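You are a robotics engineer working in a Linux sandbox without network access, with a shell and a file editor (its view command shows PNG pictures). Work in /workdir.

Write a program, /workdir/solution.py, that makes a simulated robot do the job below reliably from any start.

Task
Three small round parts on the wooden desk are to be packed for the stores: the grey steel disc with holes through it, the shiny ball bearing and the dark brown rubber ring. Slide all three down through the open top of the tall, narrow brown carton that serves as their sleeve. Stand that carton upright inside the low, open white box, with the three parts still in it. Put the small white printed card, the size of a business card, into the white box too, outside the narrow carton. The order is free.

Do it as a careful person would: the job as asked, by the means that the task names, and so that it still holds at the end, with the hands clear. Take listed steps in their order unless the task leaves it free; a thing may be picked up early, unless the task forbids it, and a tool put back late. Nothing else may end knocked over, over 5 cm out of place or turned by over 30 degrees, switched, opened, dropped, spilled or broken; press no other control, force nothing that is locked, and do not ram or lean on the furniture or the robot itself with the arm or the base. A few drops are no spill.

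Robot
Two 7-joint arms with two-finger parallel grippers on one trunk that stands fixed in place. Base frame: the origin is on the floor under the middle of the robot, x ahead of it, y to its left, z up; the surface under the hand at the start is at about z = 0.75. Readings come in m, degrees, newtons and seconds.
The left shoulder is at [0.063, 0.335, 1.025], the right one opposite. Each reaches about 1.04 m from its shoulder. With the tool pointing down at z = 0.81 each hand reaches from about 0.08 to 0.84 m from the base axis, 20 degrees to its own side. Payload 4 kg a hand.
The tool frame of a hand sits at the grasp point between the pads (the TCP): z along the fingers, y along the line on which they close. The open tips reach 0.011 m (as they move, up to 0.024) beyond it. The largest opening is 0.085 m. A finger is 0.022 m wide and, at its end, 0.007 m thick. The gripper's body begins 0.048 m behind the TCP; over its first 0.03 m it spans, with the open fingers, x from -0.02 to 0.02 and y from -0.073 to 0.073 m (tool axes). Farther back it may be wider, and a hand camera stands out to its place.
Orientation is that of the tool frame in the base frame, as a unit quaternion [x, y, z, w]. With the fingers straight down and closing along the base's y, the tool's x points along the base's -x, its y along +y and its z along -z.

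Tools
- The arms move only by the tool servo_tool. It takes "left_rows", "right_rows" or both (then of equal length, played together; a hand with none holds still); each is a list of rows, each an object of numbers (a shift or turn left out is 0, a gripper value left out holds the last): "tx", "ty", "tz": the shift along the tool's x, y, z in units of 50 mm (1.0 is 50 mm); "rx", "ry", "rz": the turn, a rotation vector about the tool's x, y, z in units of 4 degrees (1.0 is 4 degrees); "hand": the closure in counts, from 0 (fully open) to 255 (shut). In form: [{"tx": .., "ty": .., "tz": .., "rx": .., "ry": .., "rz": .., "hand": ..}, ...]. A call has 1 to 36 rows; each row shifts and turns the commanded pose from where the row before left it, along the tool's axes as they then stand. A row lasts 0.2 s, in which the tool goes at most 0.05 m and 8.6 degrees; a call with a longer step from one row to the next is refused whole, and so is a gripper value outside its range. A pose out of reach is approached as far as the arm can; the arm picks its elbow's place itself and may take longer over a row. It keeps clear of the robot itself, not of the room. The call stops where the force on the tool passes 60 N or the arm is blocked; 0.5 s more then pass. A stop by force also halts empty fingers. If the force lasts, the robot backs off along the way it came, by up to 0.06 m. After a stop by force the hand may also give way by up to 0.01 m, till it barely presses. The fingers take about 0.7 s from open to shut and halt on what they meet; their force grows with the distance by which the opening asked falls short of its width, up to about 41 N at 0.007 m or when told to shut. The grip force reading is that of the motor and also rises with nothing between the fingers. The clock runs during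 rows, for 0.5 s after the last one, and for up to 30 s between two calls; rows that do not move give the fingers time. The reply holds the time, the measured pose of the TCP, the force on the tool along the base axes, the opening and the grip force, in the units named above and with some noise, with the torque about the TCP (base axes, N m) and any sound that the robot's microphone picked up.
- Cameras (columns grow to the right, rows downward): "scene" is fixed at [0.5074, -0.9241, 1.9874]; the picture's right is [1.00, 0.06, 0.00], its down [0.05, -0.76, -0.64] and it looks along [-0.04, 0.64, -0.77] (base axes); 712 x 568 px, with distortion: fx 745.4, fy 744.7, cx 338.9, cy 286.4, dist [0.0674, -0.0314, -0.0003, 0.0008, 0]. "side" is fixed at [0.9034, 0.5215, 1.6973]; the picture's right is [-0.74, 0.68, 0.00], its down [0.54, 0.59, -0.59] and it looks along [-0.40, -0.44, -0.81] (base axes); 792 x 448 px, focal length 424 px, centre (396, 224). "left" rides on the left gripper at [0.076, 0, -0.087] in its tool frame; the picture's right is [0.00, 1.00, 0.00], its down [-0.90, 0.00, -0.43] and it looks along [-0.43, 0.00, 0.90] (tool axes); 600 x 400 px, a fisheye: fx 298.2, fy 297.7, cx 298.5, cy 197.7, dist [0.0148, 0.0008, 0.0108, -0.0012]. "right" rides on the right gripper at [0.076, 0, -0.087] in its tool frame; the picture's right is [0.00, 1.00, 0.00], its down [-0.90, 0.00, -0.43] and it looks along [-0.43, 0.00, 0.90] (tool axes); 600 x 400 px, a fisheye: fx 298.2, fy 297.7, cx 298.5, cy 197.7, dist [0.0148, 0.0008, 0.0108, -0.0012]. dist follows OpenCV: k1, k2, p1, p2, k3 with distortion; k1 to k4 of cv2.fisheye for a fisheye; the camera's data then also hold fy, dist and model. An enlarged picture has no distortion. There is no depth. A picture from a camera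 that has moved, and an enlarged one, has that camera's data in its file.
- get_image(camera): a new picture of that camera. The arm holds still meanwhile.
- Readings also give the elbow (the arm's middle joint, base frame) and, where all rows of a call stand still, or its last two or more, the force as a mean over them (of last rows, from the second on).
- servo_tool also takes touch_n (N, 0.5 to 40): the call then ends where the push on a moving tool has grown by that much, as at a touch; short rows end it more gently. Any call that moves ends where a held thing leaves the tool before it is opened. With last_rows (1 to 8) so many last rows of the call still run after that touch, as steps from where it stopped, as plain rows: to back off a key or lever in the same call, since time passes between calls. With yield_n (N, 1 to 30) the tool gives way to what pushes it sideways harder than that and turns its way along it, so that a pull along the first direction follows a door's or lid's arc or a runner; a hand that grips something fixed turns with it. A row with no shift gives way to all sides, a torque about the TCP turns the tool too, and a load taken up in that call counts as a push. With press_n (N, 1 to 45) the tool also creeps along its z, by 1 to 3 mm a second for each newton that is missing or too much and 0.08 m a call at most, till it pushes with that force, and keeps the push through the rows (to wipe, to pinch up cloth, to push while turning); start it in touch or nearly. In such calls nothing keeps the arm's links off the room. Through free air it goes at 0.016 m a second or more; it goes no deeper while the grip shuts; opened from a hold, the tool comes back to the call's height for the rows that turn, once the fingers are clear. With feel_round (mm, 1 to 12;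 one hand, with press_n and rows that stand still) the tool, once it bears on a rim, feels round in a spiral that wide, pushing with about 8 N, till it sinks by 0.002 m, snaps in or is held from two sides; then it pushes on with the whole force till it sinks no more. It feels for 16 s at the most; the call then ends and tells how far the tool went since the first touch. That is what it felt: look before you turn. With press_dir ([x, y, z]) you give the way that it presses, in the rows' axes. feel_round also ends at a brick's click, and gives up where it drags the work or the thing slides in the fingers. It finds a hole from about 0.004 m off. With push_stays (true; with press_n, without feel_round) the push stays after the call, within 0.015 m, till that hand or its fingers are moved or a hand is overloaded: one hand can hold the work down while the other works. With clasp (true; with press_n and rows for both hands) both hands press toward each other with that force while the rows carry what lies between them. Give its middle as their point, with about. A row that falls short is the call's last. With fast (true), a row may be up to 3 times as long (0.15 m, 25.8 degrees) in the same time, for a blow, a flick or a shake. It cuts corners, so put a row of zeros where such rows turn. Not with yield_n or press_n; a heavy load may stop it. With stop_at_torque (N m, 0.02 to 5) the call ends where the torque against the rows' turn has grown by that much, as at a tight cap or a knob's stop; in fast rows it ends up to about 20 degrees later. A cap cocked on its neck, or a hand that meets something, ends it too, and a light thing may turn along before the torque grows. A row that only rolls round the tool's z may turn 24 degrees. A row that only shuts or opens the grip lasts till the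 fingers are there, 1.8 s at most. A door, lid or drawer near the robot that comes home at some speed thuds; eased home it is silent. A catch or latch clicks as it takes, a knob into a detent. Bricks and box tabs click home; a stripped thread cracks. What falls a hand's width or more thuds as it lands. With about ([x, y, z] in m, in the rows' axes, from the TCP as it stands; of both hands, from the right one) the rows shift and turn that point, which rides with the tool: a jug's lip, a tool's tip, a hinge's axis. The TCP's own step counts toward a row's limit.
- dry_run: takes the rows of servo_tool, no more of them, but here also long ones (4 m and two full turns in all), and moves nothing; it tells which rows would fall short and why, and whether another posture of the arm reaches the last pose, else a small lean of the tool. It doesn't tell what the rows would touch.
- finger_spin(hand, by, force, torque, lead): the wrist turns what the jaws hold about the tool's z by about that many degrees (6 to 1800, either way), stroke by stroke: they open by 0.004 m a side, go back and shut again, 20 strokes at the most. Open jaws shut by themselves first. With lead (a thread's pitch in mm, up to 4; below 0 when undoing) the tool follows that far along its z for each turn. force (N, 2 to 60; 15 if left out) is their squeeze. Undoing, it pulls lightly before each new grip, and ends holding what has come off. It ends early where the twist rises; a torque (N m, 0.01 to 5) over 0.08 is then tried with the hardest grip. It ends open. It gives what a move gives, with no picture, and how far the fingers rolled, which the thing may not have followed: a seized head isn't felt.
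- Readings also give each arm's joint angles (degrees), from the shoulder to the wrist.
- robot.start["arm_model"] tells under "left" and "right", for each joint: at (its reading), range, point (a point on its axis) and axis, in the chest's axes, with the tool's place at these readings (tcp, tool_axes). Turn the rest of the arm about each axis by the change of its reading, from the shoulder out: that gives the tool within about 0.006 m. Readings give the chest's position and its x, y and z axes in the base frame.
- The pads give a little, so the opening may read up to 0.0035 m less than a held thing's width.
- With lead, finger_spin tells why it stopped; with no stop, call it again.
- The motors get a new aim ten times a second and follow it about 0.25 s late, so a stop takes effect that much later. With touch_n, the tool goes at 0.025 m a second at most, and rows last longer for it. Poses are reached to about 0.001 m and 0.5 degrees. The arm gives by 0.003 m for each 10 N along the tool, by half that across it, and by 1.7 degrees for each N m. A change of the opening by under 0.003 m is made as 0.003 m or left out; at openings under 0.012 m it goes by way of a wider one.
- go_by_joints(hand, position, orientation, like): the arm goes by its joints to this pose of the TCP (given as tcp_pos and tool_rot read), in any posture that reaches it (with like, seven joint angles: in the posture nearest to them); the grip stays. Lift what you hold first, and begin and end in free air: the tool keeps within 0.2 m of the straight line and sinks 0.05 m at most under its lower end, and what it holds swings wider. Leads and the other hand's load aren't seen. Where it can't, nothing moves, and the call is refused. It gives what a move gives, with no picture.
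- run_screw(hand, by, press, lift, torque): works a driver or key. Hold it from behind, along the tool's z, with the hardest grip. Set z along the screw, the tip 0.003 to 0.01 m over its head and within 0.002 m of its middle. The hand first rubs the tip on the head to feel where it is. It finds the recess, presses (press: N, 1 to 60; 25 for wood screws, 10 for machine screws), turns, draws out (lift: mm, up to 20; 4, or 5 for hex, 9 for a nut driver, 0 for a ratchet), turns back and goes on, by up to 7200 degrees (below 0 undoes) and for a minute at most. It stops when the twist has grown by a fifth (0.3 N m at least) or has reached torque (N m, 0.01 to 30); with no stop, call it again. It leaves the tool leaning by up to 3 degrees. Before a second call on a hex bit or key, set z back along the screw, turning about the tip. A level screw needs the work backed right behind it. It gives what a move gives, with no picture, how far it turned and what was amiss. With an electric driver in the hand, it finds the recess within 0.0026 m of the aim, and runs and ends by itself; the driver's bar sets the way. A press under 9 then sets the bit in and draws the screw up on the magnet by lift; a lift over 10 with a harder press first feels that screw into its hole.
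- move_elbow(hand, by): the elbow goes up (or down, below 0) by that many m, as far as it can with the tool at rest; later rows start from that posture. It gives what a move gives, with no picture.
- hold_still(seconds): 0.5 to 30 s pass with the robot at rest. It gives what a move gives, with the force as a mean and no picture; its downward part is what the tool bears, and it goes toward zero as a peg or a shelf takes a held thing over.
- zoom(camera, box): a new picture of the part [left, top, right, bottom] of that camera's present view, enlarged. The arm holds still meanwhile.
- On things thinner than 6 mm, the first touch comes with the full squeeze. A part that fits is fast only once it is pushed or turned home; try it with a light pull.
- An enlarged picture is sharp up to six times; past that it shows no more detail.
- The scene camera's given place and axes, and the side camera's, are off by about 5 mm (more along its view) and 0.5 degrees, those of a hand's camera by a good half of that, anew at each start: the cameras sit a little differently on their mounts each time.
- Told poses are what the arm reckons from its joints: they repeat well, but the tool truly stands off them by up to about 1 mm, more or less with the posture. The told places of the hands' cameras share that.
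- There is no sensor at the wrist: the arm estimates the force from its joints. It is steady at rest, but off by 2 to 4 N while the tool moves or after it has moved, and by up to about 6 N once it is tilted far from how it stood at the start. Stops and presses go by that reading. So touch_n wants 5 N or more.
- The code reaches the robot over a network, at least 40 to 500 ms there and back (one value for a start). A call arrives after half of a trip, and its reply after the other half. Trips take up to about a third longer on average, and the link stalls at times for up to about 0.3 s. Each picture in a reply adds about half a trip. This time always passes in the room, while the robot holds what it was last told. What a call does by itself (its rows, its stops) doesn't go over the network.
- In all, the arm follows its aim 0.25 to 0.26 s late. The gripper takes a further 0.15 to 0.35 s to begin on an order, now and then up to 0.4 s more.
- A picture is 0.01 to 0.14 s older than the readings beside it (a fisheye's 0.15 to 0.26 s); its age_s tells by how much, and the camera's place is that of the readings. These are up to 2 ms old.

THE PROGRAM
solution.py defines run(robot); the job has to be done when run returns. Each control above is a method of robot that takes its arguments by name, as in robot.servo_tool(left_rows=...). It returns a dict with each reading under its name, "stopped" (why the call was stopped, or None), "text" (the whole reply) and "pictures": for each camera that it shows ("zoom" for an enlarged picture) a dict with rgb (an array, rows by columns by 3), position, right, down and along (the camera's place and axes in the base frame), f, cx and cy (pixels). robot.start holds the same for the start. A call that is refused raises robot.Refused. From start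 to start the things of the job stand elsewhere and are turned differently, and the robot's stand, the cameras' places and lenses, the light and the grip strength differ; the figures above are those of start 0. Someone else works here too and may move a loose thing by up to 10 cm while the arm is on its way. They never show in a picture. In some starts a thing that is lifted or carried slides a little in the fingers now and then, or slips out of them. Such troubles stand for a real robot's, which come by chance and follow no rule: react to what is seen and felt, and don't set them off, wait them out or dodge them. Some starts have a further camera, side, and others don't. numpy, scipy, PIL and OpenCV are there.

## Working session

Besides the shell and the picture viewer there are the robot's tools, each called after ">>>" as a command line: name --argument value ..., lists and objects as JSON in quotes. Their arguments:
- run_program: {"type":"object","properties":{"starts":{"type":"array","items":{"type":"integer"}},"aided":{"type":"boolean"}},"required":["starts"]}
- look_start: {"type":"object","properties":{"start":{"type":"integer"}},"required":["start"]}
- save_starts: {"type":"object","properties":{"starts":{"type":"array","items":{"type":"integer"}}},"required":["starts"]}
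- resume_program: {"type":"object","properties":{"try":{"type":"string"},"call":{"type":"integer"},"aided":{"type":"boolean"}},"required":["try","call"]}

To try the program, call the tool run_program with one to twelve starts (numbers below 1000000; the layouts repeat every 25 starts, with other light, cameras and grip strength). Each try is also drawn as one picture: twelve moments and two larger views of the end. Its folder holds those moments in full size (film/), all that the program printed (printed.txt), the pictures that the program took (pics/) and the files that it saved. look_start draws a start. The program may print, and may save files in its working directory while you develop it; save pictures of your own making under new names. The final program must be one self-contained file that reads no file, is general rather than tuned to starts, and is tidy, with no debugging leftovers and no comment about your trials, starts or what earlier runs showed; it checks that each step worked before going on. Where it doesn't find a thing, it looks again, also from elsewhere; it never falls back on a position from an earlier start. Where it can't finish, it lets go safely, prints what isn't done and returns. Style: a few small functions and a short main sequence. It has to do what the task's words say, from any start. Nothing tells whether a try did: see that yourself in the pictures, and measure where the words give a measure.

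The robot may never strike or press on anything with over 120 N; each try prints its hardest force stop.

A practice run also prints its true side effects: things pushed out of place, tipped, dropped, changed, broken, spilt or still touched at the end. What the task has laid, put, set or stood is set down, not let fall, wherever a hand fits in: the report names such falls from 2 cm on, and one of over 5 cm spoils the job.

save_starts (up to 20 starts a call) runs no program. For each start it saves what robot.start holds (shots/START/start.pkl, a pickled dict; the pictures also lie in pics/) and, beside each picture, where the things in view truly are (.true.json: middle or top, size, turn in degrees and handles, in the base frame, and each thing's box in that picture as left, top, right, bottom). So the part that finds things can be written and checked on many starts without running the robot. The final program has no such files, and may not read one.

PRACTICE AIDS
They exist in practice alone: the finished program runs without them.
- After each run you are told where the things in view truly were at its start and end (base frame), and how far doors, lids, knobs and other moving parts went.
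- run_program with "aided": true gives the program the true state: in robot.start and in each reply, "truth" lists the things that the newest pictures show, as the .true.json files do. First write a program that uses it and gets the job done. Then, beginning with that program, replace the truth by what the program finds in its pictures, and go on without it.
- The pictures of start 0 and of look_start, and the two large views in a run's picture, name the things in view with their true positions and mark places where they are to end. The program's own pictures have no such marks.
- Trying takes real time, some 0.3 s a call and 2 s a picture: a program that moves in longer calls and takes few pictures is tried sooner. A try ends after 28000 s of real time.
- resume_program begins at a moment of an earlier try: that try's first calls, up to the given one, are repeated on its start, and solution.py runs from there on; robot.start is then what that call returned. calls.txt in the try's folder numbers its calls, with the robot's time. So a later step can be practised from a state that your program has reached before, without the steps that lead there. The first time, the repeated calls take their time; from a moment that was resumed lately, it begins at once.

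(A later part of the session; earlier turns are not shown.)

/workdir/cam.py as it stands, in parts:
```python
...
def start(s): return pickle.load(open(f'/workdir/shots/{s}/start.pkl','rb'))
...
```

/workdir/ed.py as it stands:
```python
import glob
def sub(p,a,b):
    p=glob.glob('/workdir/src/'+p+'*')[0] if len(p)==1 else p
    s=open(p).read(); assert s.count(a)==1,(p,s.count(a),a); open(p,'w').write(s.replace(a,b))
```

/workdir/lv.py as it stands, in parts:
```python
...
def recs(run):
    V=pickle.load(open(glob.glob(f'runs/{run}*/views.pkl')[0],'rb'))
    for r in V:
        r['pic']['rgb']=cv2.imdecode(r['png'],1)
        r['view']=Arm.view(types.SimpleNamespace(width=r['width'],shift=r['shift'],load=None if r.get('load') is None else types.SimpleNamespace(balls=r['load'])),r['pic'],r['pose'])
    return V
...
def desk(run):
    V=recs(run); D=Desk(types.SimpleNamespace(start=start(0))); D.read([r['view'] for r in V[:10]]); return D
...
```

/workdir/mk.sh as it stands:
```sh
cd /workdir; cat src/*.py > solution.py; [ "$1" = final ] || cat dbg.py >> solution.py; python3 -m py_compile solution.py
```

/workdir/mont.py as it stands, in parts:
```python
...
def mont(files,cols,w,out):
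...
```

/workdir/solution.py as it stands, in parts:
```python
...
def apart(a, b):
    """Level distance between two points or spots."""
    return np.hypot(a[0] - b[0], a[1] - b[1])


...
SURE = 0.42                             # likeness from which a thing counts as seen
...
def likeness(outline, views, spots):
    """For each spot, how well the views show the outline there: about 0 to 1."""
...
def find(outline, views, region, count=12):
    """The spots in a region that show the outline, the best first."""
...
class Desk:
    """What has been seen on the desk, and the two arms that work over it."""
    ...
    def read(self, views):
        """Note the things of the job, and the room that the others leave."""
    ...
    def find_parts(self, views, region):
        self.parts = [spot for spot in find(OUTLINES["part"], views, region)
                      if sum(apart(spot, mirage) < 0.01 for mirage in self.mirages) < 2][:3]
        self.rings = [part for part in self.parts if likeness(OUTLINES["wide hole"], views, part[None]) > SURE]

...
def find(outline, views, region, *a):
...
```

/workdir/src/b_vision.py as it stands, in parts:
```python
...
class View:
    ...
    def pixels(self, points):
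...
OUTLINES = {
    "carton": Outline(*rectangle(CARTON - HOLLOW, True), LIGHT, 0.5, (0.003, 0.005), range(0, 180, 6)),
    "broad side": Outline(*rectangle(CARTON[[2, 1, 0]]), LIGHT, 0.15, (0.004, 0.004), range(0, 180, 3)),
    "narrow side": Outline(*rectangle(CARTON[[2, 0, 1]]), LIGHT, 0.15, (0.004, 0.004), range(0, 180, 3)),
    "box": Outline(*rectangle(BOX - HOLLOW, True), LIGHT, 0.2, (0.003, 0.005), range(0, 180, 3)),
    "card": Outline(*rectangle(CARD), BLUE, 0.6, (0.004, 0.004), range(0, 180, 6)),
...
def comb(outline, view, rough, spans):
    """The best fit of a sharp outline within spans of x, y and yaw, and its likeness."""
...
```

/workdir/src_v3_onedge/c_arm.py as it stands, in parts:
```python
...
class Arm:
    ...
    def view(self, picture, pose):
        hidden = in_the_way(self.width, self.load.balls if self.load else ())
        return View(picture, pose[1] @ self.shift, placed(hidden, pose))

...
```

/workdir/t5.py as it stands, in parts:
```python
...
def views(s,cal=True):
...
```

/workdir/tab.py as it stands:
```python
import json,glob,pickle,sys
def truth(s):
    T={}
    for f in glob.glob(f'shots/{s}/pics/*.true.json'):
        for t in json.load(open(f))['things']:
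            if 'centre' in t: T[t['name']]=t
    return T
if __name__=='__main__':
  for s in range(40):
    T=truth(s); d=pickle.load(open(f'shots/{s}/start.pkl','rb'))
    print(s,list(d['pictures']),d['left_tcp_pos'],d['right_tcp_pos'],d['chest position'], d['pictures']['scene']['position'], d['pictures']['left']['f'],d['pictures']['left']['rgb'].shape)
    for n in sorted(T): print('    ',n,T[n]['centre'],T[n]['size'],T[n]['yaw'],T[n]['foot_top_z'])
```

>>> run_program --starts '[200,201,203,205,209,210,213,218,219,221,222,224]' --aided true

```text
start 200: the program ran to its end; ended at 531 s after 278 calls; force stops 0; side effects: none; picture: runs/035_start200/film.png
truly, at the start (base frame, m): threading die middle [0.407, 0.264, 0.757], turned -137.0 degrees; narrow carton middle [0.61, 0.223, 0.835], turned -179.0 degrees; ball bearing middle [0.589, -0.038, 0.756], turned -138.0 degrees; oil seal middle [0.465, 0.139, 0.754], turned -143.0 degrees; small white box top [0.611, -0.322, 0.754], turned -116.0 degrees; supplier card middle [0.695, 0.33, 0.75], turned 9.0 degrees; small white box middle [0.611, -0.322, 0.785], turned -116.0 degrees
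truly, at the end (base frame, m): threading die middle [0.574, -0.315, 0.778], turned -114.0 degrees; narrow carton middle [0.582, -0.307, 0.839], turned 155.0 degrees; ball bearing middle [0.591, -0.3, 0.779], turned 65.0 degrees; oil seal middle [0.586, -0.299, 0.802], turned -162.0 degrees; small white box top [0.611, -0.322, 0.754], turned -116.0 degrees; supplier card middle [0.643, -0.341, 0.754], turned -25.0 degrees; small white box middle [0.611, -0.322, 0.785], turned -116.0 degrees
truly, parts that move: desk chair seat turns from -170 (shut) to 170 (open) degrees: -0 at the start, -0 to -0 on the way, -0 at the end; far pedestal top drawer slides from 0 (shut) to 400 (open) mm: 20 at the start, 20 to 20 on the way, 20 at the end
Done.

start 201: the program ran to its end; ended at 554 s after 290 calls; force stops 0; side effects: none; picture: runs/035_start201/film.png
truly, at the start (base frame, m): threading die middle [0.586, 0.064, 0.757], turned -35.0 degrees; narrow carton middle [0.723, 0.124, 0.835], turned 148.0 degrees; ball bearing middle [0.542, -0.017, 0.756], turned -112.0 degrees; oil seal middle [0.765, 0.044, 0.754], turned 172.0 degrees; small white box top [0.694, -0.107, 0.754], turned -122.0 degrees; supplier card middle [0.744, 0.322, 0.75], turned 13.0 degrees; small white box middle [0.694, -0.107, 0.785], turned -122.0 degrees
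truly, at the end (base frame, m): threading die middle [0.646, -0.093, 0.776], turned 59.0 degrees; narrow carton middle [0.665, -0.09, 0.839], turned 149.0 degrees; ball bearing middle [0.67, -0.096, 0.778], turned 47.0 degrees; oil seal middle [0.673, -0.085, 0.807], turned 59.0 degrees; small white box top [0.694, -0.107, 0.754], turned -122.0 degrees; supplier card middle [0.721, -0.132, 0.754], turned -31.0 degrees; small white box middle [0.694, -0.107, 0.785], turned -122.0 degrees
truly, parts that move: far pedestal top drawer slides from 0 (shut) to 400 (open) mm: 20 at the start, 20 to 20 on the way, 20 at the end; desk chair seat turns from -170 (shut) to 170 (open) degrees: -0 at the start, -0 to -0 on the way, -0 at the end
Done.

start 203: the program ran to its end; ended at 951 s after 442 calls; force stops 0; side effects: none; picture: runs/035_start203/film.png
truly, at the start (base frame, m): threading die middle [0.816, 0.118, 0.757], turned -179.0 degrees; narrow carton middle [0.753, 0.078, 0.835], turned -160.0 degrees; ball bearing middle [0.665, -0.024, 0.756], turned 18.0 degrees; oil seal middle [0.775, 0.203, 0.754], turned -172.0 degrees; small white box top [0.674, -0.212, 0.754], turned -103.0 degrees; supplier card middle [0.782, 0.286, 0.75], turned 14.0 degrees; small white box middle [0.674, -0.212, 0.785], turned -103.0 degrees
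truly, at the end (base frame, m): threading die middle [0.638, -0.215, 0.775], turned 155.0 degrees; narrow carton middle [0.641, -0.203, 0.839], turned 167.0 degrees; ball bearing middle [0.643, -0.193, 0.764], turned -45.0 degrees; oil seal middle [0.642, -0.198, 0.796], turned 38.0 degrees; small white box top [0.674, -0.212, 0.754], turned -103.0 degrees; supplier card middle [0.705, -0.225, 0.754], turned 166.0 degrees; small white box middle [0.674, -0.212, 0.785], turned -103.0 degrees
truly, parts that move: desk chair seat turns from -170 (shut) to 170 (open) degrees: -0 at the start, -0 to -0 on the way, -0 at the end; far pedestal top drawer slides from 0 (shut) to 400 (open) mm: 20 at the start, 20 to 20 on the way, 20 at the end
Looking again: the card is not in the right hand
Looking again: a part is not where it was expected
Done.

start 205: the program ran to its end; ended at 520 s after 280 calls; force stops 0; side effects: none; picture: runs/035_start205/film.png
truly, at the start (base frame, m): threading die middle [0.611, -0.206, 0.757], turned -133.0 degrees; narrow carton middle [0.718, -0.036, 0.835], turned -25.0 degrees; ball bearing middle [0.801, -0.1, 0.756], turned -159.0 degrees; oil seal middle [0.615, -0.066, 0.754], turned -75.0 degrees; small white box top [0.598, -0.346, 0.754], turned 154.0 degrees; supplier card middle [0.79, 0.09, 0.75], turned 5.0 degrees; small white box middle [0.598, -0.346, 0.785], turned 154.0 degrees
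truly, at the end (base frame, m): threading die middle [0.591, -0.368, 0.777], turned 156.0 degrees; narrow carton middle [0.58, -0.376, 0.839], turned -115.0 degrees; ball bearing middle [0.582, -0.393, 0.778], turned -26.0 degrees; oil seal middle [0.568, -0.382, 0.814], turned -44.0 degrees; small white box top [0.598, -0.346, 0.754], turned 154.0 degrees; supplier card middle [0.603, -0.309, 0.754], turned 65.0 degrees; small white box middle [0.598, -0.346, 0.785], turned 154.0 degrees
truly, parts that move: desk chair seat turns from -170 (shut) to 170 (open) degrees: -0 at the start, -0 to -0 on the way, -0 at the end; far pedestal top drawer slides from 0 (shut) to 400 (open) mm: 20 at the start, 20 to 20 on the way, 20 at the end
Done.

start 209: the program ran to its end; ended at 540 s after 283 calls; force stops 0; side effects: none; picture: runs/035_start209/film.png
truly, at the start (base frame, m): threading die middle [0.756, 0.03, 0.757], turned -125.0 degrees; narrow carton middle [0.677, -0.114, 0.835], turned -90.0 degrees; ball bearing middle [0.77, -0.103, 0.756], turned -56.0 degrees; oil seal middle [0.651, 0.194, 0.754], turned 169.0 degrees; small white box top [0.537, -0.135, 0.754], turned -162.0 degrees; supplier card middle [0.747, 0.276, 0.75], turned 15.0 degrees; small white box middle [0.537, -0.135, 0.785], turned -162.0 degrees
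truly, at the end (base frame, m): threading die middle [0.553, -0.181, 0.777], turned -162.0 degrees; narrow carton middle [0.548, -0.168, 0.839], turned 108.0 degrees; ball bearing middle [0.542, -0.163, 0.778], turned 11.0 degrees; oil seal middle [0.558, -0.17, 0.816], turned 12.0 degrees; small white box top [0.537, -0.135, 0.754], turned -162.0 degrees; supplier card middle [0.517, -0.103, 0.754], turned 108.0 degrees; small white box middle [0.537, -0.135, 0.785], turned -162.0 degrees
truly, parts that move: far pedestal top drawer slides from 0 (shut) to 400 (open) mm: 20 at the start, 20 to 20 on the way, 20 at the end; desk chair seat turns from -170 (shut) to 170 (open) degrees: -0 at the start, -0 to -0 on the way, -0 at the end
Done.

start 210: the program ran to its end; ended at 609 s after 285 calls; force stops 0; side effects: none; picture: runs/035_start210/film.png
truly, at the start (base frame, m): threading die middle [0.453, -0.075, 0.757], turned -11.0 degrees; narrow carton middle [0.538, -0.038, 0.835], turned -147.0 degrees; ball bearing middle [0.484, -0.202, 0.756], turned -50.0 degrees; oil seal middle [0.764, 0.001, 0.754], turned 138.0 degrees; small white box top [0.77, -0.17, 0.754], turned -151.0 degrees; supplier card middle [0.754, 0.213, 0.75], turned 9.0 degrees; small white box middle [0.77, -0.17, 0.785], turned -151.0 degrees
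truly, at the end (base frame, m): threading die middle [0.735, -0.152, 0.776], turned -57.0 degrees; narrow carton middle [0.754, -0.14, 0.839], turned -61.0 degrees; ball bearing middle [0.764, -0.145, 0.777], turned -150.0 degrees; oil seal middle [0.751, -0.141, 0.809], turned 139.0 degrees; small white box top [0.77, -0.17, 0.754], turned -151.0 degrees; supplier card middle [0.779, -0.205, 0.754], turned -61.0 degrees; small white box middle [0.77, -0.17, 0.785], turned -151.0 degrees; parts catalogue middle [1.038, -0.111, 0.791], turned -94.0 degrees
truly, parts that move: desk chair seat turns from -170 (shut) to 170 (open) degrees: -0 at the start, -0 to -0 on the way, -0 at the end; far pedestal top drawer slides from 0 (shut) to 400 (open) mm: 20 at the start, 20 to 20 on the way, 20 at the end; far pedestal middle drawer slides from 0 (shut) to 400 (open) mm: 0 at the start, 0 to 0 on the way, 0 at the end
Done.

start 213: the program ran to its end; ended at 601 s after 280 calls; force stops 0; side effects: none; picture: runs/035_start213/film.png
truly, at the start (base frame, m): threading die middle [0.448, -0.02, 0.757], turned 123.0 degrees; narrow carton middle [0.532, 0.055, 0.835], turned -25.0 degrees; ball bearing middle [0.703, -0.113, 0.756], turned 32.0 degrees; oil seal middle [0.595, 0.226, 0.754], turned 2.0 degrees; small white box top [0.515, -0.283, 0.754], turned 172.0 degrees; supplier card middle [0.698, 0.297, 0.75], turned 12.0 degrees; small white box middle [0.515, -0.283, 0.785], turned 172.0 degrees
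truly, at the end (base frame, m): threading die middle [0.499, -0.318, 0.806], turned 178.0 degrees; narrow carton middle [0.511, -0.318, 0.839], turned -98.0 degrees; ball bearing middle [0.524, -0.31, 0.777], turned 172.0 degrees; oil seal middle [0.524, -0.321, 0.818], turned 122.0 degrees; small white box top [0.515, -0.283, 0.754], turned 172.0 degrees; supplier card middle [0.513, -0.248, 0.754], turned 82.0 degrees; small white box middle [0.515, -0.283, 0.785], turned 172.0 degrees
truly, parts that move: desk chair seat turns from -170 (shut) to 170 (open) degrees: -0 at the start, -0 to -0 on the way, -0 at the end; far pedestal top drawer slides from 0 (shut) to 400 (open) mm: 20 at the start, 20 to 20 on the way, 20 at the end
Done.

start 218: the program ran to its end; ended at 595 s after 286 calls; force stops 0; side effects: none; picture: runs/035_start218/film.png
truly, at the start (base frame, m): threading die middle [0.494, 0.053, 0.757], turned 74.0 degrees; narrow carton middle [0.712, 0.075, 0.835], turned 126.0 degrees; ball bearing middle [0.531, -0.013, 0.756], turned 113.0 degrees; oil seal middle [0.759, -0.168, 0.754], turned -27.0 degrees; small white box top [0.503, -0.177, 0.754], turned 4.0 degrees; supplier card middle [0.765, 0.186, 0.75], turned 6.0 degrees; small white box middle [0.503, -0.177, 0.785], turned 4.0 degrees
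truly, at the end (base frame, m): threading die middle [0.494, -0.196, 0.777], turned 4.0 degrees; narrow carton middle [0.506, -0.208, 0.839], turned 94.0 degrees; ball bearing middle [0.517, -0.22, 0.778], turned 1.0 degrees; oil seal middle [0.509, -0.207, 0.78], turned 5.0 degrees; small white box top [0.503, -0.177, 0.754], turned 4.0 degrees; supplier card middle [0.493, -0.143, 0.754], turned 93.0 degrees; small white box middle [0.503, -0.177, 0.785], turned 4.0 degrees
truly, parts that move: far pedestal top drawer slides from 0 (shut) to 400 (open) mm: 20 at the start, 20 to 20 on the way, 20 at the end; desk chair seat turns from -170 (shut) to 170 (open) degrees: -0 at the start, -0 to -0 on the way, -0 at the end
Done.

start 219: the program ran to its end; ended at 612 s after 281 calls; force stops 0; side effects: none; picture: runs/035_start219/film.png
truly, at the start (base frame, m): threading die middle [0.679, 0.004, 0.757], turned 72.0 degrees; narrow carton middle [0.796, 0.037, 0.835], turned -120.0 degrees; ball bearing middle [0.566, -0.061, 0.756], turned -131.0 degrees; oil seal middle [0.806, -0.114, 0.754], turned -12.0 degrees; small white box top [0.601, -0.24, 0.754], turned -26.0 degrees; supplier card middle [0.776, 0.263, 0.75], turned 10.0 degrees; small white box middle [0.601, -0.24, 0.785], turned -26.0 degrees
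truly, at the end (base frame, m): threading die middle [0.604, -0.262, 0.776], turned 154.0 degrees; narrow carton middle [0.59, -0.271, 0.839], turned -116.0 degrees; ball bearing middle [0.593, -0.289, 0.777], turned 154.0 degrees; oil seal middle [0.583, -0.261, 0.779], turned -68.0 degrees; small white box top [0.601, -0.24, 0.754], turned -26.0 degrees; supplier card middle [0.614, -0.205, 0.754], turned 64.0 degrees; small white box middle [0.601, -0.24, 0.785], turned -26.0 degrees
truly, parts that move: desk chair seat turns from -170 (shut) to 170 (open) degrees: -0 at the start, -0 to -0 on the way, -0 at the end; far pedestal top drawer slides from 0 (shut) to 400 (open) mm: 20 at the start, 20 to 20 on the way, 20 at the end
Done.

start 221: the program ran to its end; ended at 623 s after 277 calls; force stops 0; side effects: none; picture: runs/035_start221/film.png
truly, at the start (base frame, m): threading die middle [0.591, 0.064, 0.757], turned -113.0 degrees; narrow carton middle [0.473, 0.16, 0.835], turned -179.0 degrees; ball bearing middle [0.696, 0.093, 0.756], turned -131.0 degrees; oil seal middle [0.715, -0.242, 0.754], turned -83.0 degrees; small white box top [0.554, -0.198, 0.754], turned -89.0 degrees; supplier card middle [0.725, 0.236, 0.75], turned 12.0 degrees; small white box middle [0.554, -0.198, 0.785], turned -89.0 degrees
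truly, at the end (base frame, m): threading die middle [0.506, -0.2, 0.776], turned 92.0 degrees; narrow carton middle [0.519, -0.2, 0.839], turned -179.0 degrees; ball bearing middle [0.527, -0.209, 0.778], turned 81.0 degrees; oil seal middle [0.519, -0.203, 0.808], turned 78.0 degrees; small white box top [0.554, -0.198, 0.754], turned -89.0 degrees; supplier card middle [0.589, -0.205, 0.754], turned 2.0 degrees; small white box middle [0.554, -0.198, 0.785], turned -89.0 degrees
truly, parts that move: far pedestal top drawer slides from 0 (shut) to 400 (open) mm: 20 at the start, 20 to 20 on the way, 20 at the end; desk chair seat turns from -170 (shut) to 170 (open) degrees: -0 at the start, -0 to -0 on the way, -0 at the end
Done.

start 222: the program ran to its end; ended at 610 s after 297 calls; force stops 0; side effects: none; picture: runs/035_start222/film.png
truly, at the start (base frame, m): threading die middle [0.751, -0.031, 0.757], turned 173.0 degrees; narrow carton middle [0.624, 0.088, 0.835], turned -99.0 degrees; ball bearing middle [0.712, 0.05, 0.756], turned -171.0 degrees; oil seal middle [0.72, 0.181, 0.754], turned -176.0 degrees; small white box top [0.632, -0.333, 0.754], turned -79.0 degrees; supplier card middle [0.785, 0.26, 0.75], turned 11.0 degrees; small white box middle [0.632, -0.333, 0.785], turned -79.0 degrees
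truly, at the end (base frame, m): threading die middle [0.614, -0.344, 0.776], turned 95.0 degrees; narrow carton middle [0.603, -0.338, 0.839], turned 11.0 degrees; ball bearing middle [0.588, -0.329, 0.777], turned 104.0 degrees; oil seal middle [0.606, -0.338, 0.814], turned 83.0 degrees; small white box top [0.632, -0.333, 0.754], turned -79.0 degrees; supplier card middle [0.666, -0.318, 0.754], turned 11.0 degrees; small white box middle [0.632, -0.333, 0.785], turned -79.0 degrees
truly, parts that move: desk chair seat turns from -170 (shut) to 170 (open) degrees: -0 at the start, -0 to -0 on the way, -0 at the end; far pedestal top drawer slides from 0 (shut) to 400 (open) mm: 20 at the start, 20 to 20 on the way, 20 at the end
Done.

start 224: the program ran to its end; ended at 557 s after 265 calls; force stops 0; side effects: none; picture: runs/035_start224/film.png
truly, at the start (base frame, m): threading die middle [0.623, -0.137, 0.757], turned 80.0 degrees; narrow carton middle [0.683, 0.033, 0.835], turned 131.0 degrees; ball bearing middle [0.505, -0.313, 0.756], turned 114.0 degrees; oil seal middle [0.641, -0.057, 0.754], turned 55.0 degrees; small white box top [0.706, -0.283, 0.754], turned -10.0 degrees; supplier card middle [0.764, 0.151, 0.75], turned 4.0 degrees; small white box middle [0.706, -0.283, 0.785], turned -10.0 degrees
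truly, at the end (base frame, m): threading die middle [0.719, -0.322, 0.777], turned -105.0 degrees; narrow carton middle [0.698, -0.317, 0.839], turned 80.0 degrees; ball bearing middle [0.686, -0.322, 0.778], turned 37.0 degrees; oil seal middle [0.689, -0.311, 0.779], turned 6.0 degrees; small white box top [0.706, -0.283, 0.754], turned -10.0 degrees; supplier card middle [0.71, -0.246, 0.754], turned 80.0 degrees; small white box middle [0.706, -0.283, 0.785], turned -10.0 degrees
truly, parts that move: desk chair seat turns from -170 (shut) to 170 (open) degrees: -0 at the start, -0 to -0 on the way, -0 at the end; far pedestal top drawer slides from 0 (shut) to 400 (open) mm: 20 at the start, 20 to 20 on the way, 20 at the end
Done.
```

```bash
cd /workdir && grep -n "SETBACK\|HEARD\|STOPPED\|> survey" runs/035_*/log.txt | grep -v "0s\] > survey" | cut -c1-200 | grep -v "> survey" | head -70; cat t32.py | head -30
```

```text
runs/035_start200/log.txt:46:[52 96s] HEARD thud
runs/035_start200/log.txt:80:[78 143s] HEARD thud
runs/035_start200/log.txt:116:[104 190s] HEARD thud
runs/035_start201/log.txt:45:[52 103s] HEARD thud
runs/035_start201/log.txt:77:[76 153s] HEARD thud
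runs/035_start201/log.txt:140:[120 230s] HEARD thud
runs/035_start201/log.txt:294:[251 503s] STOPPED stopped in row 33 (right hand): the force on the tool changed by as much as was asked; the commanded pose now lies on the row's line, as far along as 
runs/035_start203/log.txt:50:[54 122s] HEARD thud
runs/035_start203/log.txt:112:[99 212s] HEARD thud
runs/035_start203/log.txt:149:[125 264s] HEARD thud
runs/035_start203/log.txt:241:[208 458s] HEARD thud
runs/035_start203/log.txt:242:[208 458s] STOPPED stopped in row 4 (right hand): the held thing left the tool; the commanded pose is now the measured one
runs/035_start203/log.txt:244:[208 458s] SETBACK the card is not in the right hand
runs/035_start203/log.txt:272:[250 546s] SETBACK a part is not where it was expected
runs/035_start205/log.txt:44:[51 94s] HEARD thud
runs/035_start205/log.txt:81:[77 138s] HEARD thud
runs/035_start209/log.txt:50:[54 103s] HEARD thud
runs/035_start209/log.txt:114:[100 190s] HEARD thud
runs/035_start209/log.txt:151:[126 243s] HEARD thud
runs/035_start210/log.txt:47:[53 114s] HEARD thud
runs/035_start210/log.txt:81:[79 168s] HEARD thud
runs/035_start210/log.txt:119:[106 225s] HEARD thud
runs/035_start213/log.txt:46:[52 106s] HEARD thud
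runs/035_start213/log.txt:80:[77 148s] HEARD thud
runs/035_start218/log.txt:45:[52 104s] HEARD thud
runs/035_start218/log.txt:77:[76 155s] HEARD thud
runs/035_start218/log.txt:116:[102 214s] HEARD thud
runs/035_start218/log.txt:275:[234 513s] STOPPED stopped in row 33 (left hand): the force on the tool changed by as much as was asked; the commanded pose now lies on the row's line, as far along as t
runs/035_start219/log.txt:44:[51 111s] HEARD thud
runs/035_start219/log.txt:80:[77 170s] HEARD thud
runs/035_start219/log.txt:118:[103 226s] HEARD thud
runs/035_start221/log.txt:68:[71 158s] HEARD thud
runs/035_start221/log.txt:100:[95 208s] HEARD thud
runs/035_start221/log.txt:134:[120 269s] HEARD thud
runs/035_start222/log.txt:46:[52 108s] HEARD thud
runs/035_start222/log.txt:137:[120 248s] HEARD thud
runs/035_start224/log.txt:44:[51 102s] HEARD thud
runs/035_start224/log.txt:78:[77 158s] HEARD thud
import glob,re,numpy as np,json,collections
R=[]
for f in sorted(glob.glob('runs/*/log.txt')):
    if int(f[5:8])<32: continue
    L=open(f).read().split('\n'); cur=None; order=[]; phase=None; c=None; tilt=None; rec=None
    for i,l in enumerate(L):
        m=re.search(r'> (\w+)',l)
        if m: phase=m.group(1); rec=None
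        m=re.search(r'FIND near part 1 .*err (....)',l)
        if m: cur=m.group(1).strip(); tilt=None
        m=re.search(r'TRUTH (oil seal|ball bearing|threading die).* tilt (\d+)  in (left|right) tool',l)
        if m and rec is None: tilt=int(m.group(2))
        m=re.search(r'FIND carton 1 \[\s*(\S+)\s+(\S+)',l)
        if m and rec is None: c=np.array([float(m.group(1)),float(m.group(2))])
        if 'HEARD thud' in l and phase=='insert_part' and cur and tilt and rec is None and 'STOPPED' not in L[i+1]:
            rec=[cur,tilt,tuple(order),0.0,0,f[5:-8]]; R.append(rec); order.append(cur)
        m=re.search(r'TRUTH narrow carton (\[.*?\]) yaw \S+ tilt (\d+)',l)
        if m and rec:
            p=np.array(json.loads(m.group(1))); rec[3]=max(rec[3],round(float(np.linalg.norm(p[:2]-c)),3)); rec[4]=max(rec[4],int(m.group(2)))
G=collections.defaultdict(list)
for r in R: G[(r[0],int(round(r[1],-1)), 'steel in' if set(r[2])-{'seal'} else 'seal in' if r[2] else 'empty')].append(r)
for k in sorted(G): 
    v=np.array([r[3] for r in G[k]])*1000; print(k,len(v),'mean %.0f max %.0f'%(v.mean(),v.max()),'tiltmax',max(r[4] for r in G[k]))
print()
for n in ('die','ring'):
    print(n,sorted((r[1],int(r[3]*1000)) for r in R if r[0]==n and not r[2]))
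print([r for r in R if r[3]>.02 and not r[2] and r[1]<76])
```

```bash
cd /workdir && grep -v "   \. " runs/035_start203/log.txt | cut -c1-260 | tail -n 90
```

```text
[170 367s] > slide_card
[179 390s]       TRUTH supplier card [0.509, 0.501, 0.75] yaw 34.0 tilt 0  in left tool [-1.1 -9.5 24.3]
[186 407s] FIND card 1 [ 0.508  0.503 34.875] 0.87 err card [-0.5  0.3] -0.1
[186 407s] > pinch_card
[195 427s]       TRUTH supplier card [0.507, 0.504, 0.767] yaw 35.0 tilt 0  in left tool [-9.3  1.1 46.1]
[196 429s]       TRUTH supplier card [0.545, 0.449, 0.832] yaw 35.0 tilt 0  in left tool [-9.1  1.3 47.1]
[196 429s] > hand_over
[196 429s] LOWWAY card 0.143
[197 431s]       TRUTH supplier card [0.544, 0.45, 0.894] yaw 35.0 tilt 0  in left tool [-9.6  1.2 46.6]
[198 434s]       TRUTH supplier card [0.664, 0.201, 0.901] yaw 40.0 tilt 55  in left tool [-10.2   0.7  46.4]
[206 455s] > lay_card
[206 455s] LOWWAY card 0.259
[207 456s]       TRUTH supplier card [0.664, 0.2, 0.982] yaw 40.0 tilt 55  in right tool [-8.3 -0.  32.5]
[208 458s] HEARD thud
[208 458s] STOPPED stopped in row 4 (right hand): the held thing left the tool; the commanded pose is now the measured one
[208 458s]       TRUTH supplier card [0.724, 0.203, 0.75] yaw -106.0 tilt 180 
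[208 458s] SETBACK the card is not in the right hand
[210 462s] > survey
[245 525s] FIND box 10 [ 0.673 -0.212 77.212] 0.87 err  box [-1.   0.2] 0.2
[245 525s] FIND carton 10 [ 0.681  0.021 -1.462] 0.91 err rton [ 0.3 -0.2] -0.5
[245 525s] FIND card 10 [ 0.723  0.2   73.35 ] 0.81 err card [-1. -3.] -0.6
[245 525s] FIND part 10 [ 0.898 -0.444  0.   ] 0.43 err  die [ 217.8 -452.9] 0.0
[245 525s] > pick_part
[250 546s] FIND near part 1 
[250 546s] SETBACK a part is not where it was expected
[251 550s] > survey
[285 607s] FIND box 10 [ 0.672 -0.211 76.425] 0.86 err  box [-1.7  1. ] -0.6
[285 607s] FIND carton 10 [ 0.681  0.02  -2.362] 0.82 err rton [-0.  -0.6] -1.4
[285 607s] FIND card 10 [ 0.724  0.201 73.013] 0.81 err card [-0.2 -1.7] -1.0
[285 607s] FIND part 10 
[290 623s] FIND card 1 [ 0.725  0.202 73.35 ] 0.91 err card [ 0.8 -1.1] -0.6
[290 623s] > slide_card
[300 656s]       TRUTH supplier card [0.63, 0.327, 0.75] yaw -124.0 tilt 180  in left tool [-1.8  1.6 24.3]
[307 670s] FIND card 1 [ 0.627  0.328 55.913] 0.91 err card [-3.1  1.3] -0.1
[307 670s] > slide_card
[315 689s]       TRUTH supplier card [0.627, 0.33, 0.75] yaw -124.0 tilt 180  in left tool [  8.  -10.6  24.1]
[316 696s]       TRUTH supplier card [0.522, 0.469, 0.75] yaw -145.0 tilt 180  in left tool [ 5.4  1.4 24.5]
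[317 698s]       TRUTH supplier card [0.519, 0.47, 0.75] yaw -145.0 tilt 180  in left tool [ 4.8  1.2 39.7]
[323 714s] FIND card 1 [ 0.519  0.47  35.1  ] 0.90 err card [-0.2 -0.3] 0.1
[323 714s] > slide_card
[332 736s]       TRUTH supplier card [0.51, 0.504, 0.75] yaw -147.0 tilt 180  in left tool [-5.1 -8.  24.1]
[339 751s] FIND card 1 [ 0.509  0.504 33.075] 0.87 err card [-1.   0.4] 0.1
[339 751s] > pinch_card
[348 772s]       TRUTH supplier card [0.51, 0.505, 0.767] yaw -147.0 tilt 180  in left tool [-8.   1.2 46.8]
[349 773s]       TRUTH supplier card [0.545, 0.45, 0.832] yaw -147.0 tilt 180  in left tool [-8.4  1.  47. ]
[349 773s] > hand_over
[349 773s] LOWWAY card 0.143
[350 775s]       TRUTH supplier card [0.545, 0.45, 0.893] yaw -147.0 tilt 180  in left tool [-8.1  0.8 47. ]
[351 778s]       TRUTH supplier card [0.664, 0.2, 0.9] yaw -154.0 tilt 125  in left tool [-9.1  0.5 46.5]
[359 799s] > lay_card
[359 799s] LOWWAY card 0.261
[360 800s]       TRUTH supplier card [0.664, 0.199, 0.985] yaw -154.0 tilt 125  in right tool [-7.4  0.1 31.9]
[361 806s]       TRUTH supplier card [0.722, -0.229, 0.983] yaw 166.0 tilt 62  in right tool [-4.9 -0.4 32.1]
[362 808s]       TRUTH supplier card [0.722, -0.228, 0.902] yaw 166.0 tilt 62  in right tool [-5.  -0.5 31.3]
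[364 809s] FIND box 1 [ 0.673 -0.212 77.044] 0.90 err  box [-0.9 -0.2] 0.0
[365 811s]       TRUTH supplier card [0.723, -0.229, 0.862] yaw 166.0 tilt 62  in right tool [-4.9  0.1 31.7]
[366 815s]       TRUTH supplier card [0.723, -0.229, 0.782] yaw 166.0 tilt 62  in right tool [-5.1  0.5 31.5]
[367 817s]       TRUTH supplier card [0.72, -0.228, 0.777] yaw 166.0 tilt 57  in right tool [-4.7 -4.8 34.8]
[368 819s]       TRUTH supplier card [0.705, -0.225, 0.754] yaw 166.0 tilt 0  in right tool [ -5.2 -29.   77.6]
[376 837s] FIND card 1 [  0.706  -0.226 165.862] 0.74 err card [ 0.6 -0.8] -0.1
[376 837s] > box_carton
[376 837s] > pick_carton
[382 846s] FIND carton 1 [ 0.682  0.021 -2.025] 0.93 err rton [ 0.9 -0. ] -1.0
[388 858s]       TRUTH oil seal [0.681, 0.026, 0.794] yaw 48.0 tilt 36  in right tool [-27.9  -5.4 102.4]
[389 860s]       TRUTH threading die [0.68, 0.009, 0.904] yaw 167.0 tilt 41 
[389 860s]       TRUTH narrow carton [0.681, 0.022, 0.967] yaw 178.0 tilt 0  in right tool [-17.   -1.4  62.9]
[389 860s]       TRUTH ball bearing [0.681, 0.032, 0.892] yaw -34.0 tilt 0 
[389 860s]       TRUTH oil seal [0.681, 0.026, 0.926] yaw 49.0 tilt 37  in right tool [-27.6  -5.5 102.5]
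[390 862s]       TRUTH threading die [0.671, -0.069, 0.905] yaw 156.0 tilt 42 
[390 862s]       TRUTH narrow carton [0.674, -0.058, 0.968] yaw 168.0 tilt 0  in right tool [-16.7  -0.4  63.1]
[390 862s]       TRUTH ball bearing [0.676, -0.047, 0.893] yaw -44.0 tilt 0 
[390 862s]       TRUTH oil seal [0.675, -0.053, 0.927] yaw 38.0 tilt 37  in right tool [-27.4  -5.3 102.7]
[392 863s] FIND box 1 [ 0.673 -0.211 76.762] 0.61 err  box [-1.2  1.3] -0.2
[392 863s] > stand_carton
[393 866s]       TRUTH threading die [0.638, -0.214, 0.903] yaw 156.0 tilt 42 
[393 866s]       TRUTH narrow carton [0.641, -0.202, 0.967] yaw 167.0 tilt 0  in right tool [-16.7  -0.9  62.9]
[393 866s]       TRUTH ball bearing [0.643, -0.192, 0.892] yaw -45.0 tilt 0 
[393 866s]       TRUTH oil seal [0.642, -0.198, 0.925] yaw 38.0 tilt 39  in right tool [-27.4  -4.9 103.5]
[394 874s]       TRUTH threading die [0.638, -0.215, 0.775] yaw 156.0 tilt 42 
[394 874s]       TRUTH narrow carton [0.641, -0.203, 0.839] yaw 167.0 tilt 0  in right tool [-17.4  -0.7  62.8]
[394 874s]       TRUTH ball bearing [0.643, -0.193, 0.764] yaw -45.0 tilt 0 
[394 874s]       TRUTH oil seal [0.642, -0.199, 0.797] yaw 38.0 tilt 41  in right tool [-28.2  -4.8 103.4]
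[398 878s] FIND carton 1 [  0.642  -0.203 166.875] 0.92 err rton [ 0.6 -0.1] -0.1
[398 878s] > survey
[433 934s] FIND box 10 [ 0.672 -0.214 77.438] 0.77 err  box [-2.  -1.6] 0.4
[433 934s] FIND carton 10 [  0.641  -0.204 166.987] 0.83 err rton [ 0.4 -0.8] -0.0
[433 934s] FIND card 10 
[433 934s] FIND part 10 
[438 948s] FIND card 1 [  0.706  -0.226 165.525] 0.75 err card [ 0.9 -0.7] -0.5
[439 951s] cpu 47.451367613
```

```bash
cd /workdir && cat lv.py mont.py | head -60; sed -i 's/<32: continue/<35: continue/' t32.py; python3 t32.py
```

```text
import glob,time,types,pickle
exec(''.join(open(f).read() for f in sorted(glob.glob('/workdir/src/*.py'))))
from cam import start
np.set_printoptions(precision=3,suppress=True,linewidth=200)
def recs(run):
    V=pickle.load(open(glob.glob(f'runs/{run}*/views.pkl')[0],'rb'))
    for r in V:
        r['pic']['rgb']=cv2.imdecode(r['png'],1)
        r['view']=Arm.view(types.SimpleNamespace(width=r['width'],shift=r['shift'],load=None if r.get('load') is None else types.SimpleNamespace(balls=r['load'])),r['pic'],r['pose'])
    return V
def d(p):
    if not p: return None
    R=p.poses[-1][1]; return '%s yaw %.0f pitch %.0f m %.2f q%s'%(p.arm.side,np.degrees(np.arctan2(R[1,0],R[0,0])),-np.degrees(np.arcsin(R[2,0])),p.merit,p.joints.round().astype(int))
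def desk(run):
    V=recs(run); D=Desk(types.SimpleNamespace(start=start(0))); D.read([r['view'] for r in V[:10]]); return D
from tab import truth
def true_corner(s):
    c=truth(s%25)['supplier card']; yaw=c['yaw']-9.6
    return np.array([*(np.array(c['centre'])-turn('z',yaw)@[0.348,-0.255,0])[:2],yaw])
import sys,cv2,numpy as np
def mont(files,cols,w,out):
    ims=[]
    for f in files:
        im=cv2.imread(f) if isinstance(f,str) else f
        im=cv2.resize(im,(w,int(im.shape[0]*w/im.shape[1])),interpolation=cv2.INTER_AREA if w<im.shape[1] else cv2.INTER_CUBIC)
        ims.append(im)
    h=max(i.shape[0] for i in ims)
    rows=(len(ims)+cols-1)//cols
    M=np.zeros((rows*h,cols*w,3),np.uint8)
    for k,i in enumerate(ims): M[k//cols*h:k//cols*h+i.shape[0],k%cols*w:k%cols*w+w]=i
    cv2.imwrite(out,M)
if __name__=='__main__':
    mont(sys.argv[4:],int(sys.argv[2]),int(sys.argv[3]),sys.argv[1])
('die', 70, 'empty') 6 mean 17 max 22 tiltmax 0
('die', 70, 'steel in') 6 mean 7 max 20 tiltmax 0
('ring', 70, 'empty') 6 mean 0 max 3 tiltmax 0
('ring', 70, 'steel in') 5 mean 7 max 13 tiltmax 0
('seal', 60, 'steel in') 3 mean 0 max 0 tiltmax 0
('seal', 70, 'steel in') 6 mean 0 max 0 tiltmax 0

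die [(70, 10), (70, 13), (70, 16), (70, 18), (70, 21), (70, 22)]
ring [(70, 0), (70, 0), (70, 0), (70, 0), (70, 0), (70, 3)]
[['die', 70, (), 0.021, 0, '035_start221'], ['die', 70, (), 0.022, 0, '035_start222']]
```

```bash
cd /workdir && cat > t42.py <<'E'
from lv import *
from mont import mont
V=recs('035_start203')
r=[r for r in V if r['call']==250][0]
im=r['pic']['rgb'][...,::-1].copy()
p=r['view'].pixels(np.array([0.898,-0.444,0.759])).astype(int); cv2.circle(im,tuple(p.tolist()),8,(0,0,255),1)
e=np.array([0.898,-0.444,0]); view=r['view']
toward = view.eye - e
rough = np.array([*e[:2], np.degrees(np.arctan2(toward[1], toward[0]))])
for name in ("bearing", "ring", "disc"): print(name,comb(OUTLINES[name], view, rough, (0.014, 0.014, 0)))
S=[r for r in V if 210<r['call']<=245][6]
i2=S['pic']['rgb'][...,::-1].copy(); p=S['view'].pixels(np.array([0.898,-0.444,0.759])).astype(int); cv2.circle(i2,tuple(p.tolist()),14,(0,0,255),1)
mont([im,i2],2,700,'v/ph.png')
E
python3 t42.py; grep -h "FIND part 10" runs/03[0-5]*/log.txt | tr '|' '\n' | grep -o "\] 0\.[0-9]* err.*" | awk '{print $2}' | sort | uniq -c | head -30
```

```text
bearing (array([  0.889,  -0.432, 178.532]), np.float64(0.021205245549338593))
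ring (array([  0.896,  -0.453, 178.532]), np.float64(0.08660550859571017))
disc (array([  0.896,  -0.45 , 178.532]), np.float64(0.24678911086943003))
      3 0.43
      1 0.44
      1 0.45
      3 0.65
      9 0.66
     11 0.67
      3 0.68
      5 0.69
      1 0.70
      4 0.71
      7 0.72
      6 0.73
     11 0.74
      9 0.75
     13 0.76
     15 0.77
     19 0.78
     16 0.79
     16 0.80
     20 0.81
     21 0.82
     19 0.83
      9 0.84
     16 0.85
      2 0.86
```

View /workdir/v/ph.png

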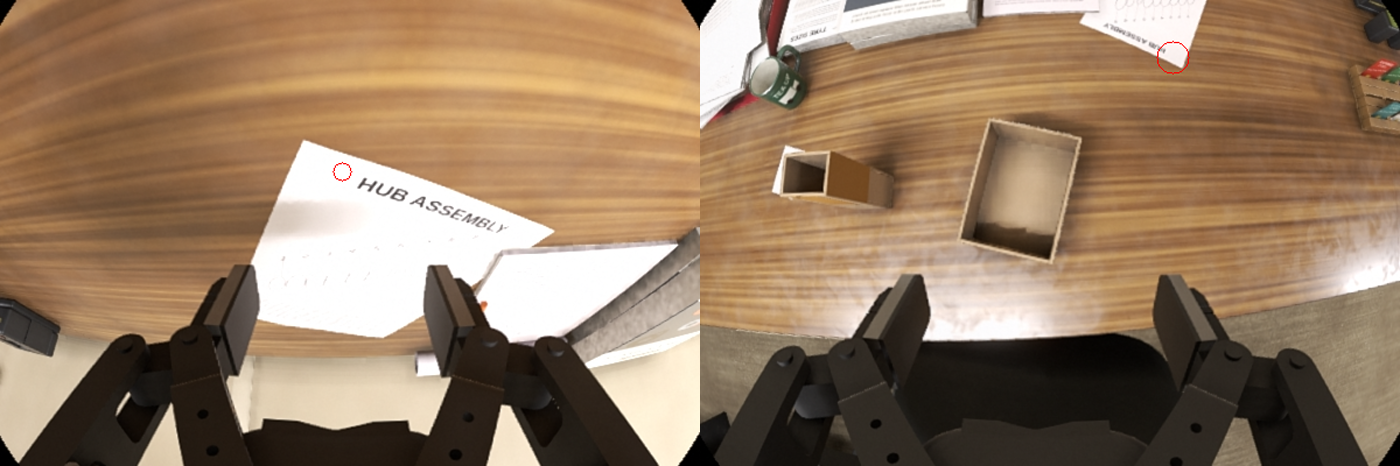

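```bash
cd /workdir && python3 - <<'E'
from ed import sub
sub('d','''    def find_parts(self, views, region):
        self.parts = [spot for spot in find(OUTLINES["part"], views, region)
                      if sum(apart(spot, mirage) < 0.01 for mirage in self.mirages) < 2][:3]
        self.rings = [part for part in self.parts if likeness(OUTLINES["wide hole"], views, part[None]) > SURE]
''','''    def find_parts(self, views, region):
        """Note the loose parts; a faint likeness counts only while a part is missing."""
        def shows(name, spot):
            return likeness(OUTLINES[name], views, spot[None])[0]

        spots = [spot for spot in find(OUTLINES["part"], views, region)
                 if sum(apart(spot, mirage) < 0.01 for mirage in self.mirages) < 2]
        self.parts = [spot for rank, spot in enumerate(spots[:3])
                      if self.packed + rank < 3 or shows("part", spot) > PLAIN]
        self.rings = [part for part in self.parts if shows("wide hole", part) > SURE]
''')
sub('b','''SURE = 0.42                             # likeness from which a thing counts as seen
''','''SURE, PLAIN = 0.42, 0.55                # likeness from which a thing counts as seen, and beyond doubt
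''')
E
bash mk.sh final; python3 -m pyflakes solution.py 2>&1 | head; wc -l solution.py; awk 'length>115' solution.py | wc -l
python3 - <<'E'
import re,ast
s=open('/workdir/solution.py').read(); t=ast.parse(s)
names=set()
for n in ast.walk(t):
    if isinstance(n,(ast.FunctionDef,ast.ClassDef)): names.add(n.name)
for n in t.body:
    if isinstance(n,ast.Assign):
        for x in ast.walk(n.targets[0]):
            if isinstance(x,ast.Name): names.add(x.id)
print([n for n in names if len(re.findall(r'\b'+n+r'\b',s))<2])
E
cat > t43.py <<'E'
from lv import *
for f in sorted(glob.glob('runs/035*/views.pkl'))[::3]:
    D=desk(f.split('/')[1]); print(f[5:18],len(D.parts),len(D.rings),list(D.spots))
V=[r['view'] for r in recs('035_start203') if 210<r['call']<=245]
for k in (2,3):
    D=Desk(types.SimpleNamespace(start=start(0))); D.packed=k; D.read(V); print(D.parts)
E
python3 t43.py
```

```text
python3.13: No module named pyflakes
1334 solution.py
0
['run']
035_start200/ 3 1 ['box', 'carton', 'card']
035_start205/ 3 1 ['box', 'carton', 'card']
035_start213/ 3 1 ['box', 'carton', 'card']
035_start221/ 3 1 ['box', 'carton', 'card']
[array([ 0.898, -0.444,  0.   ])]
[]
```

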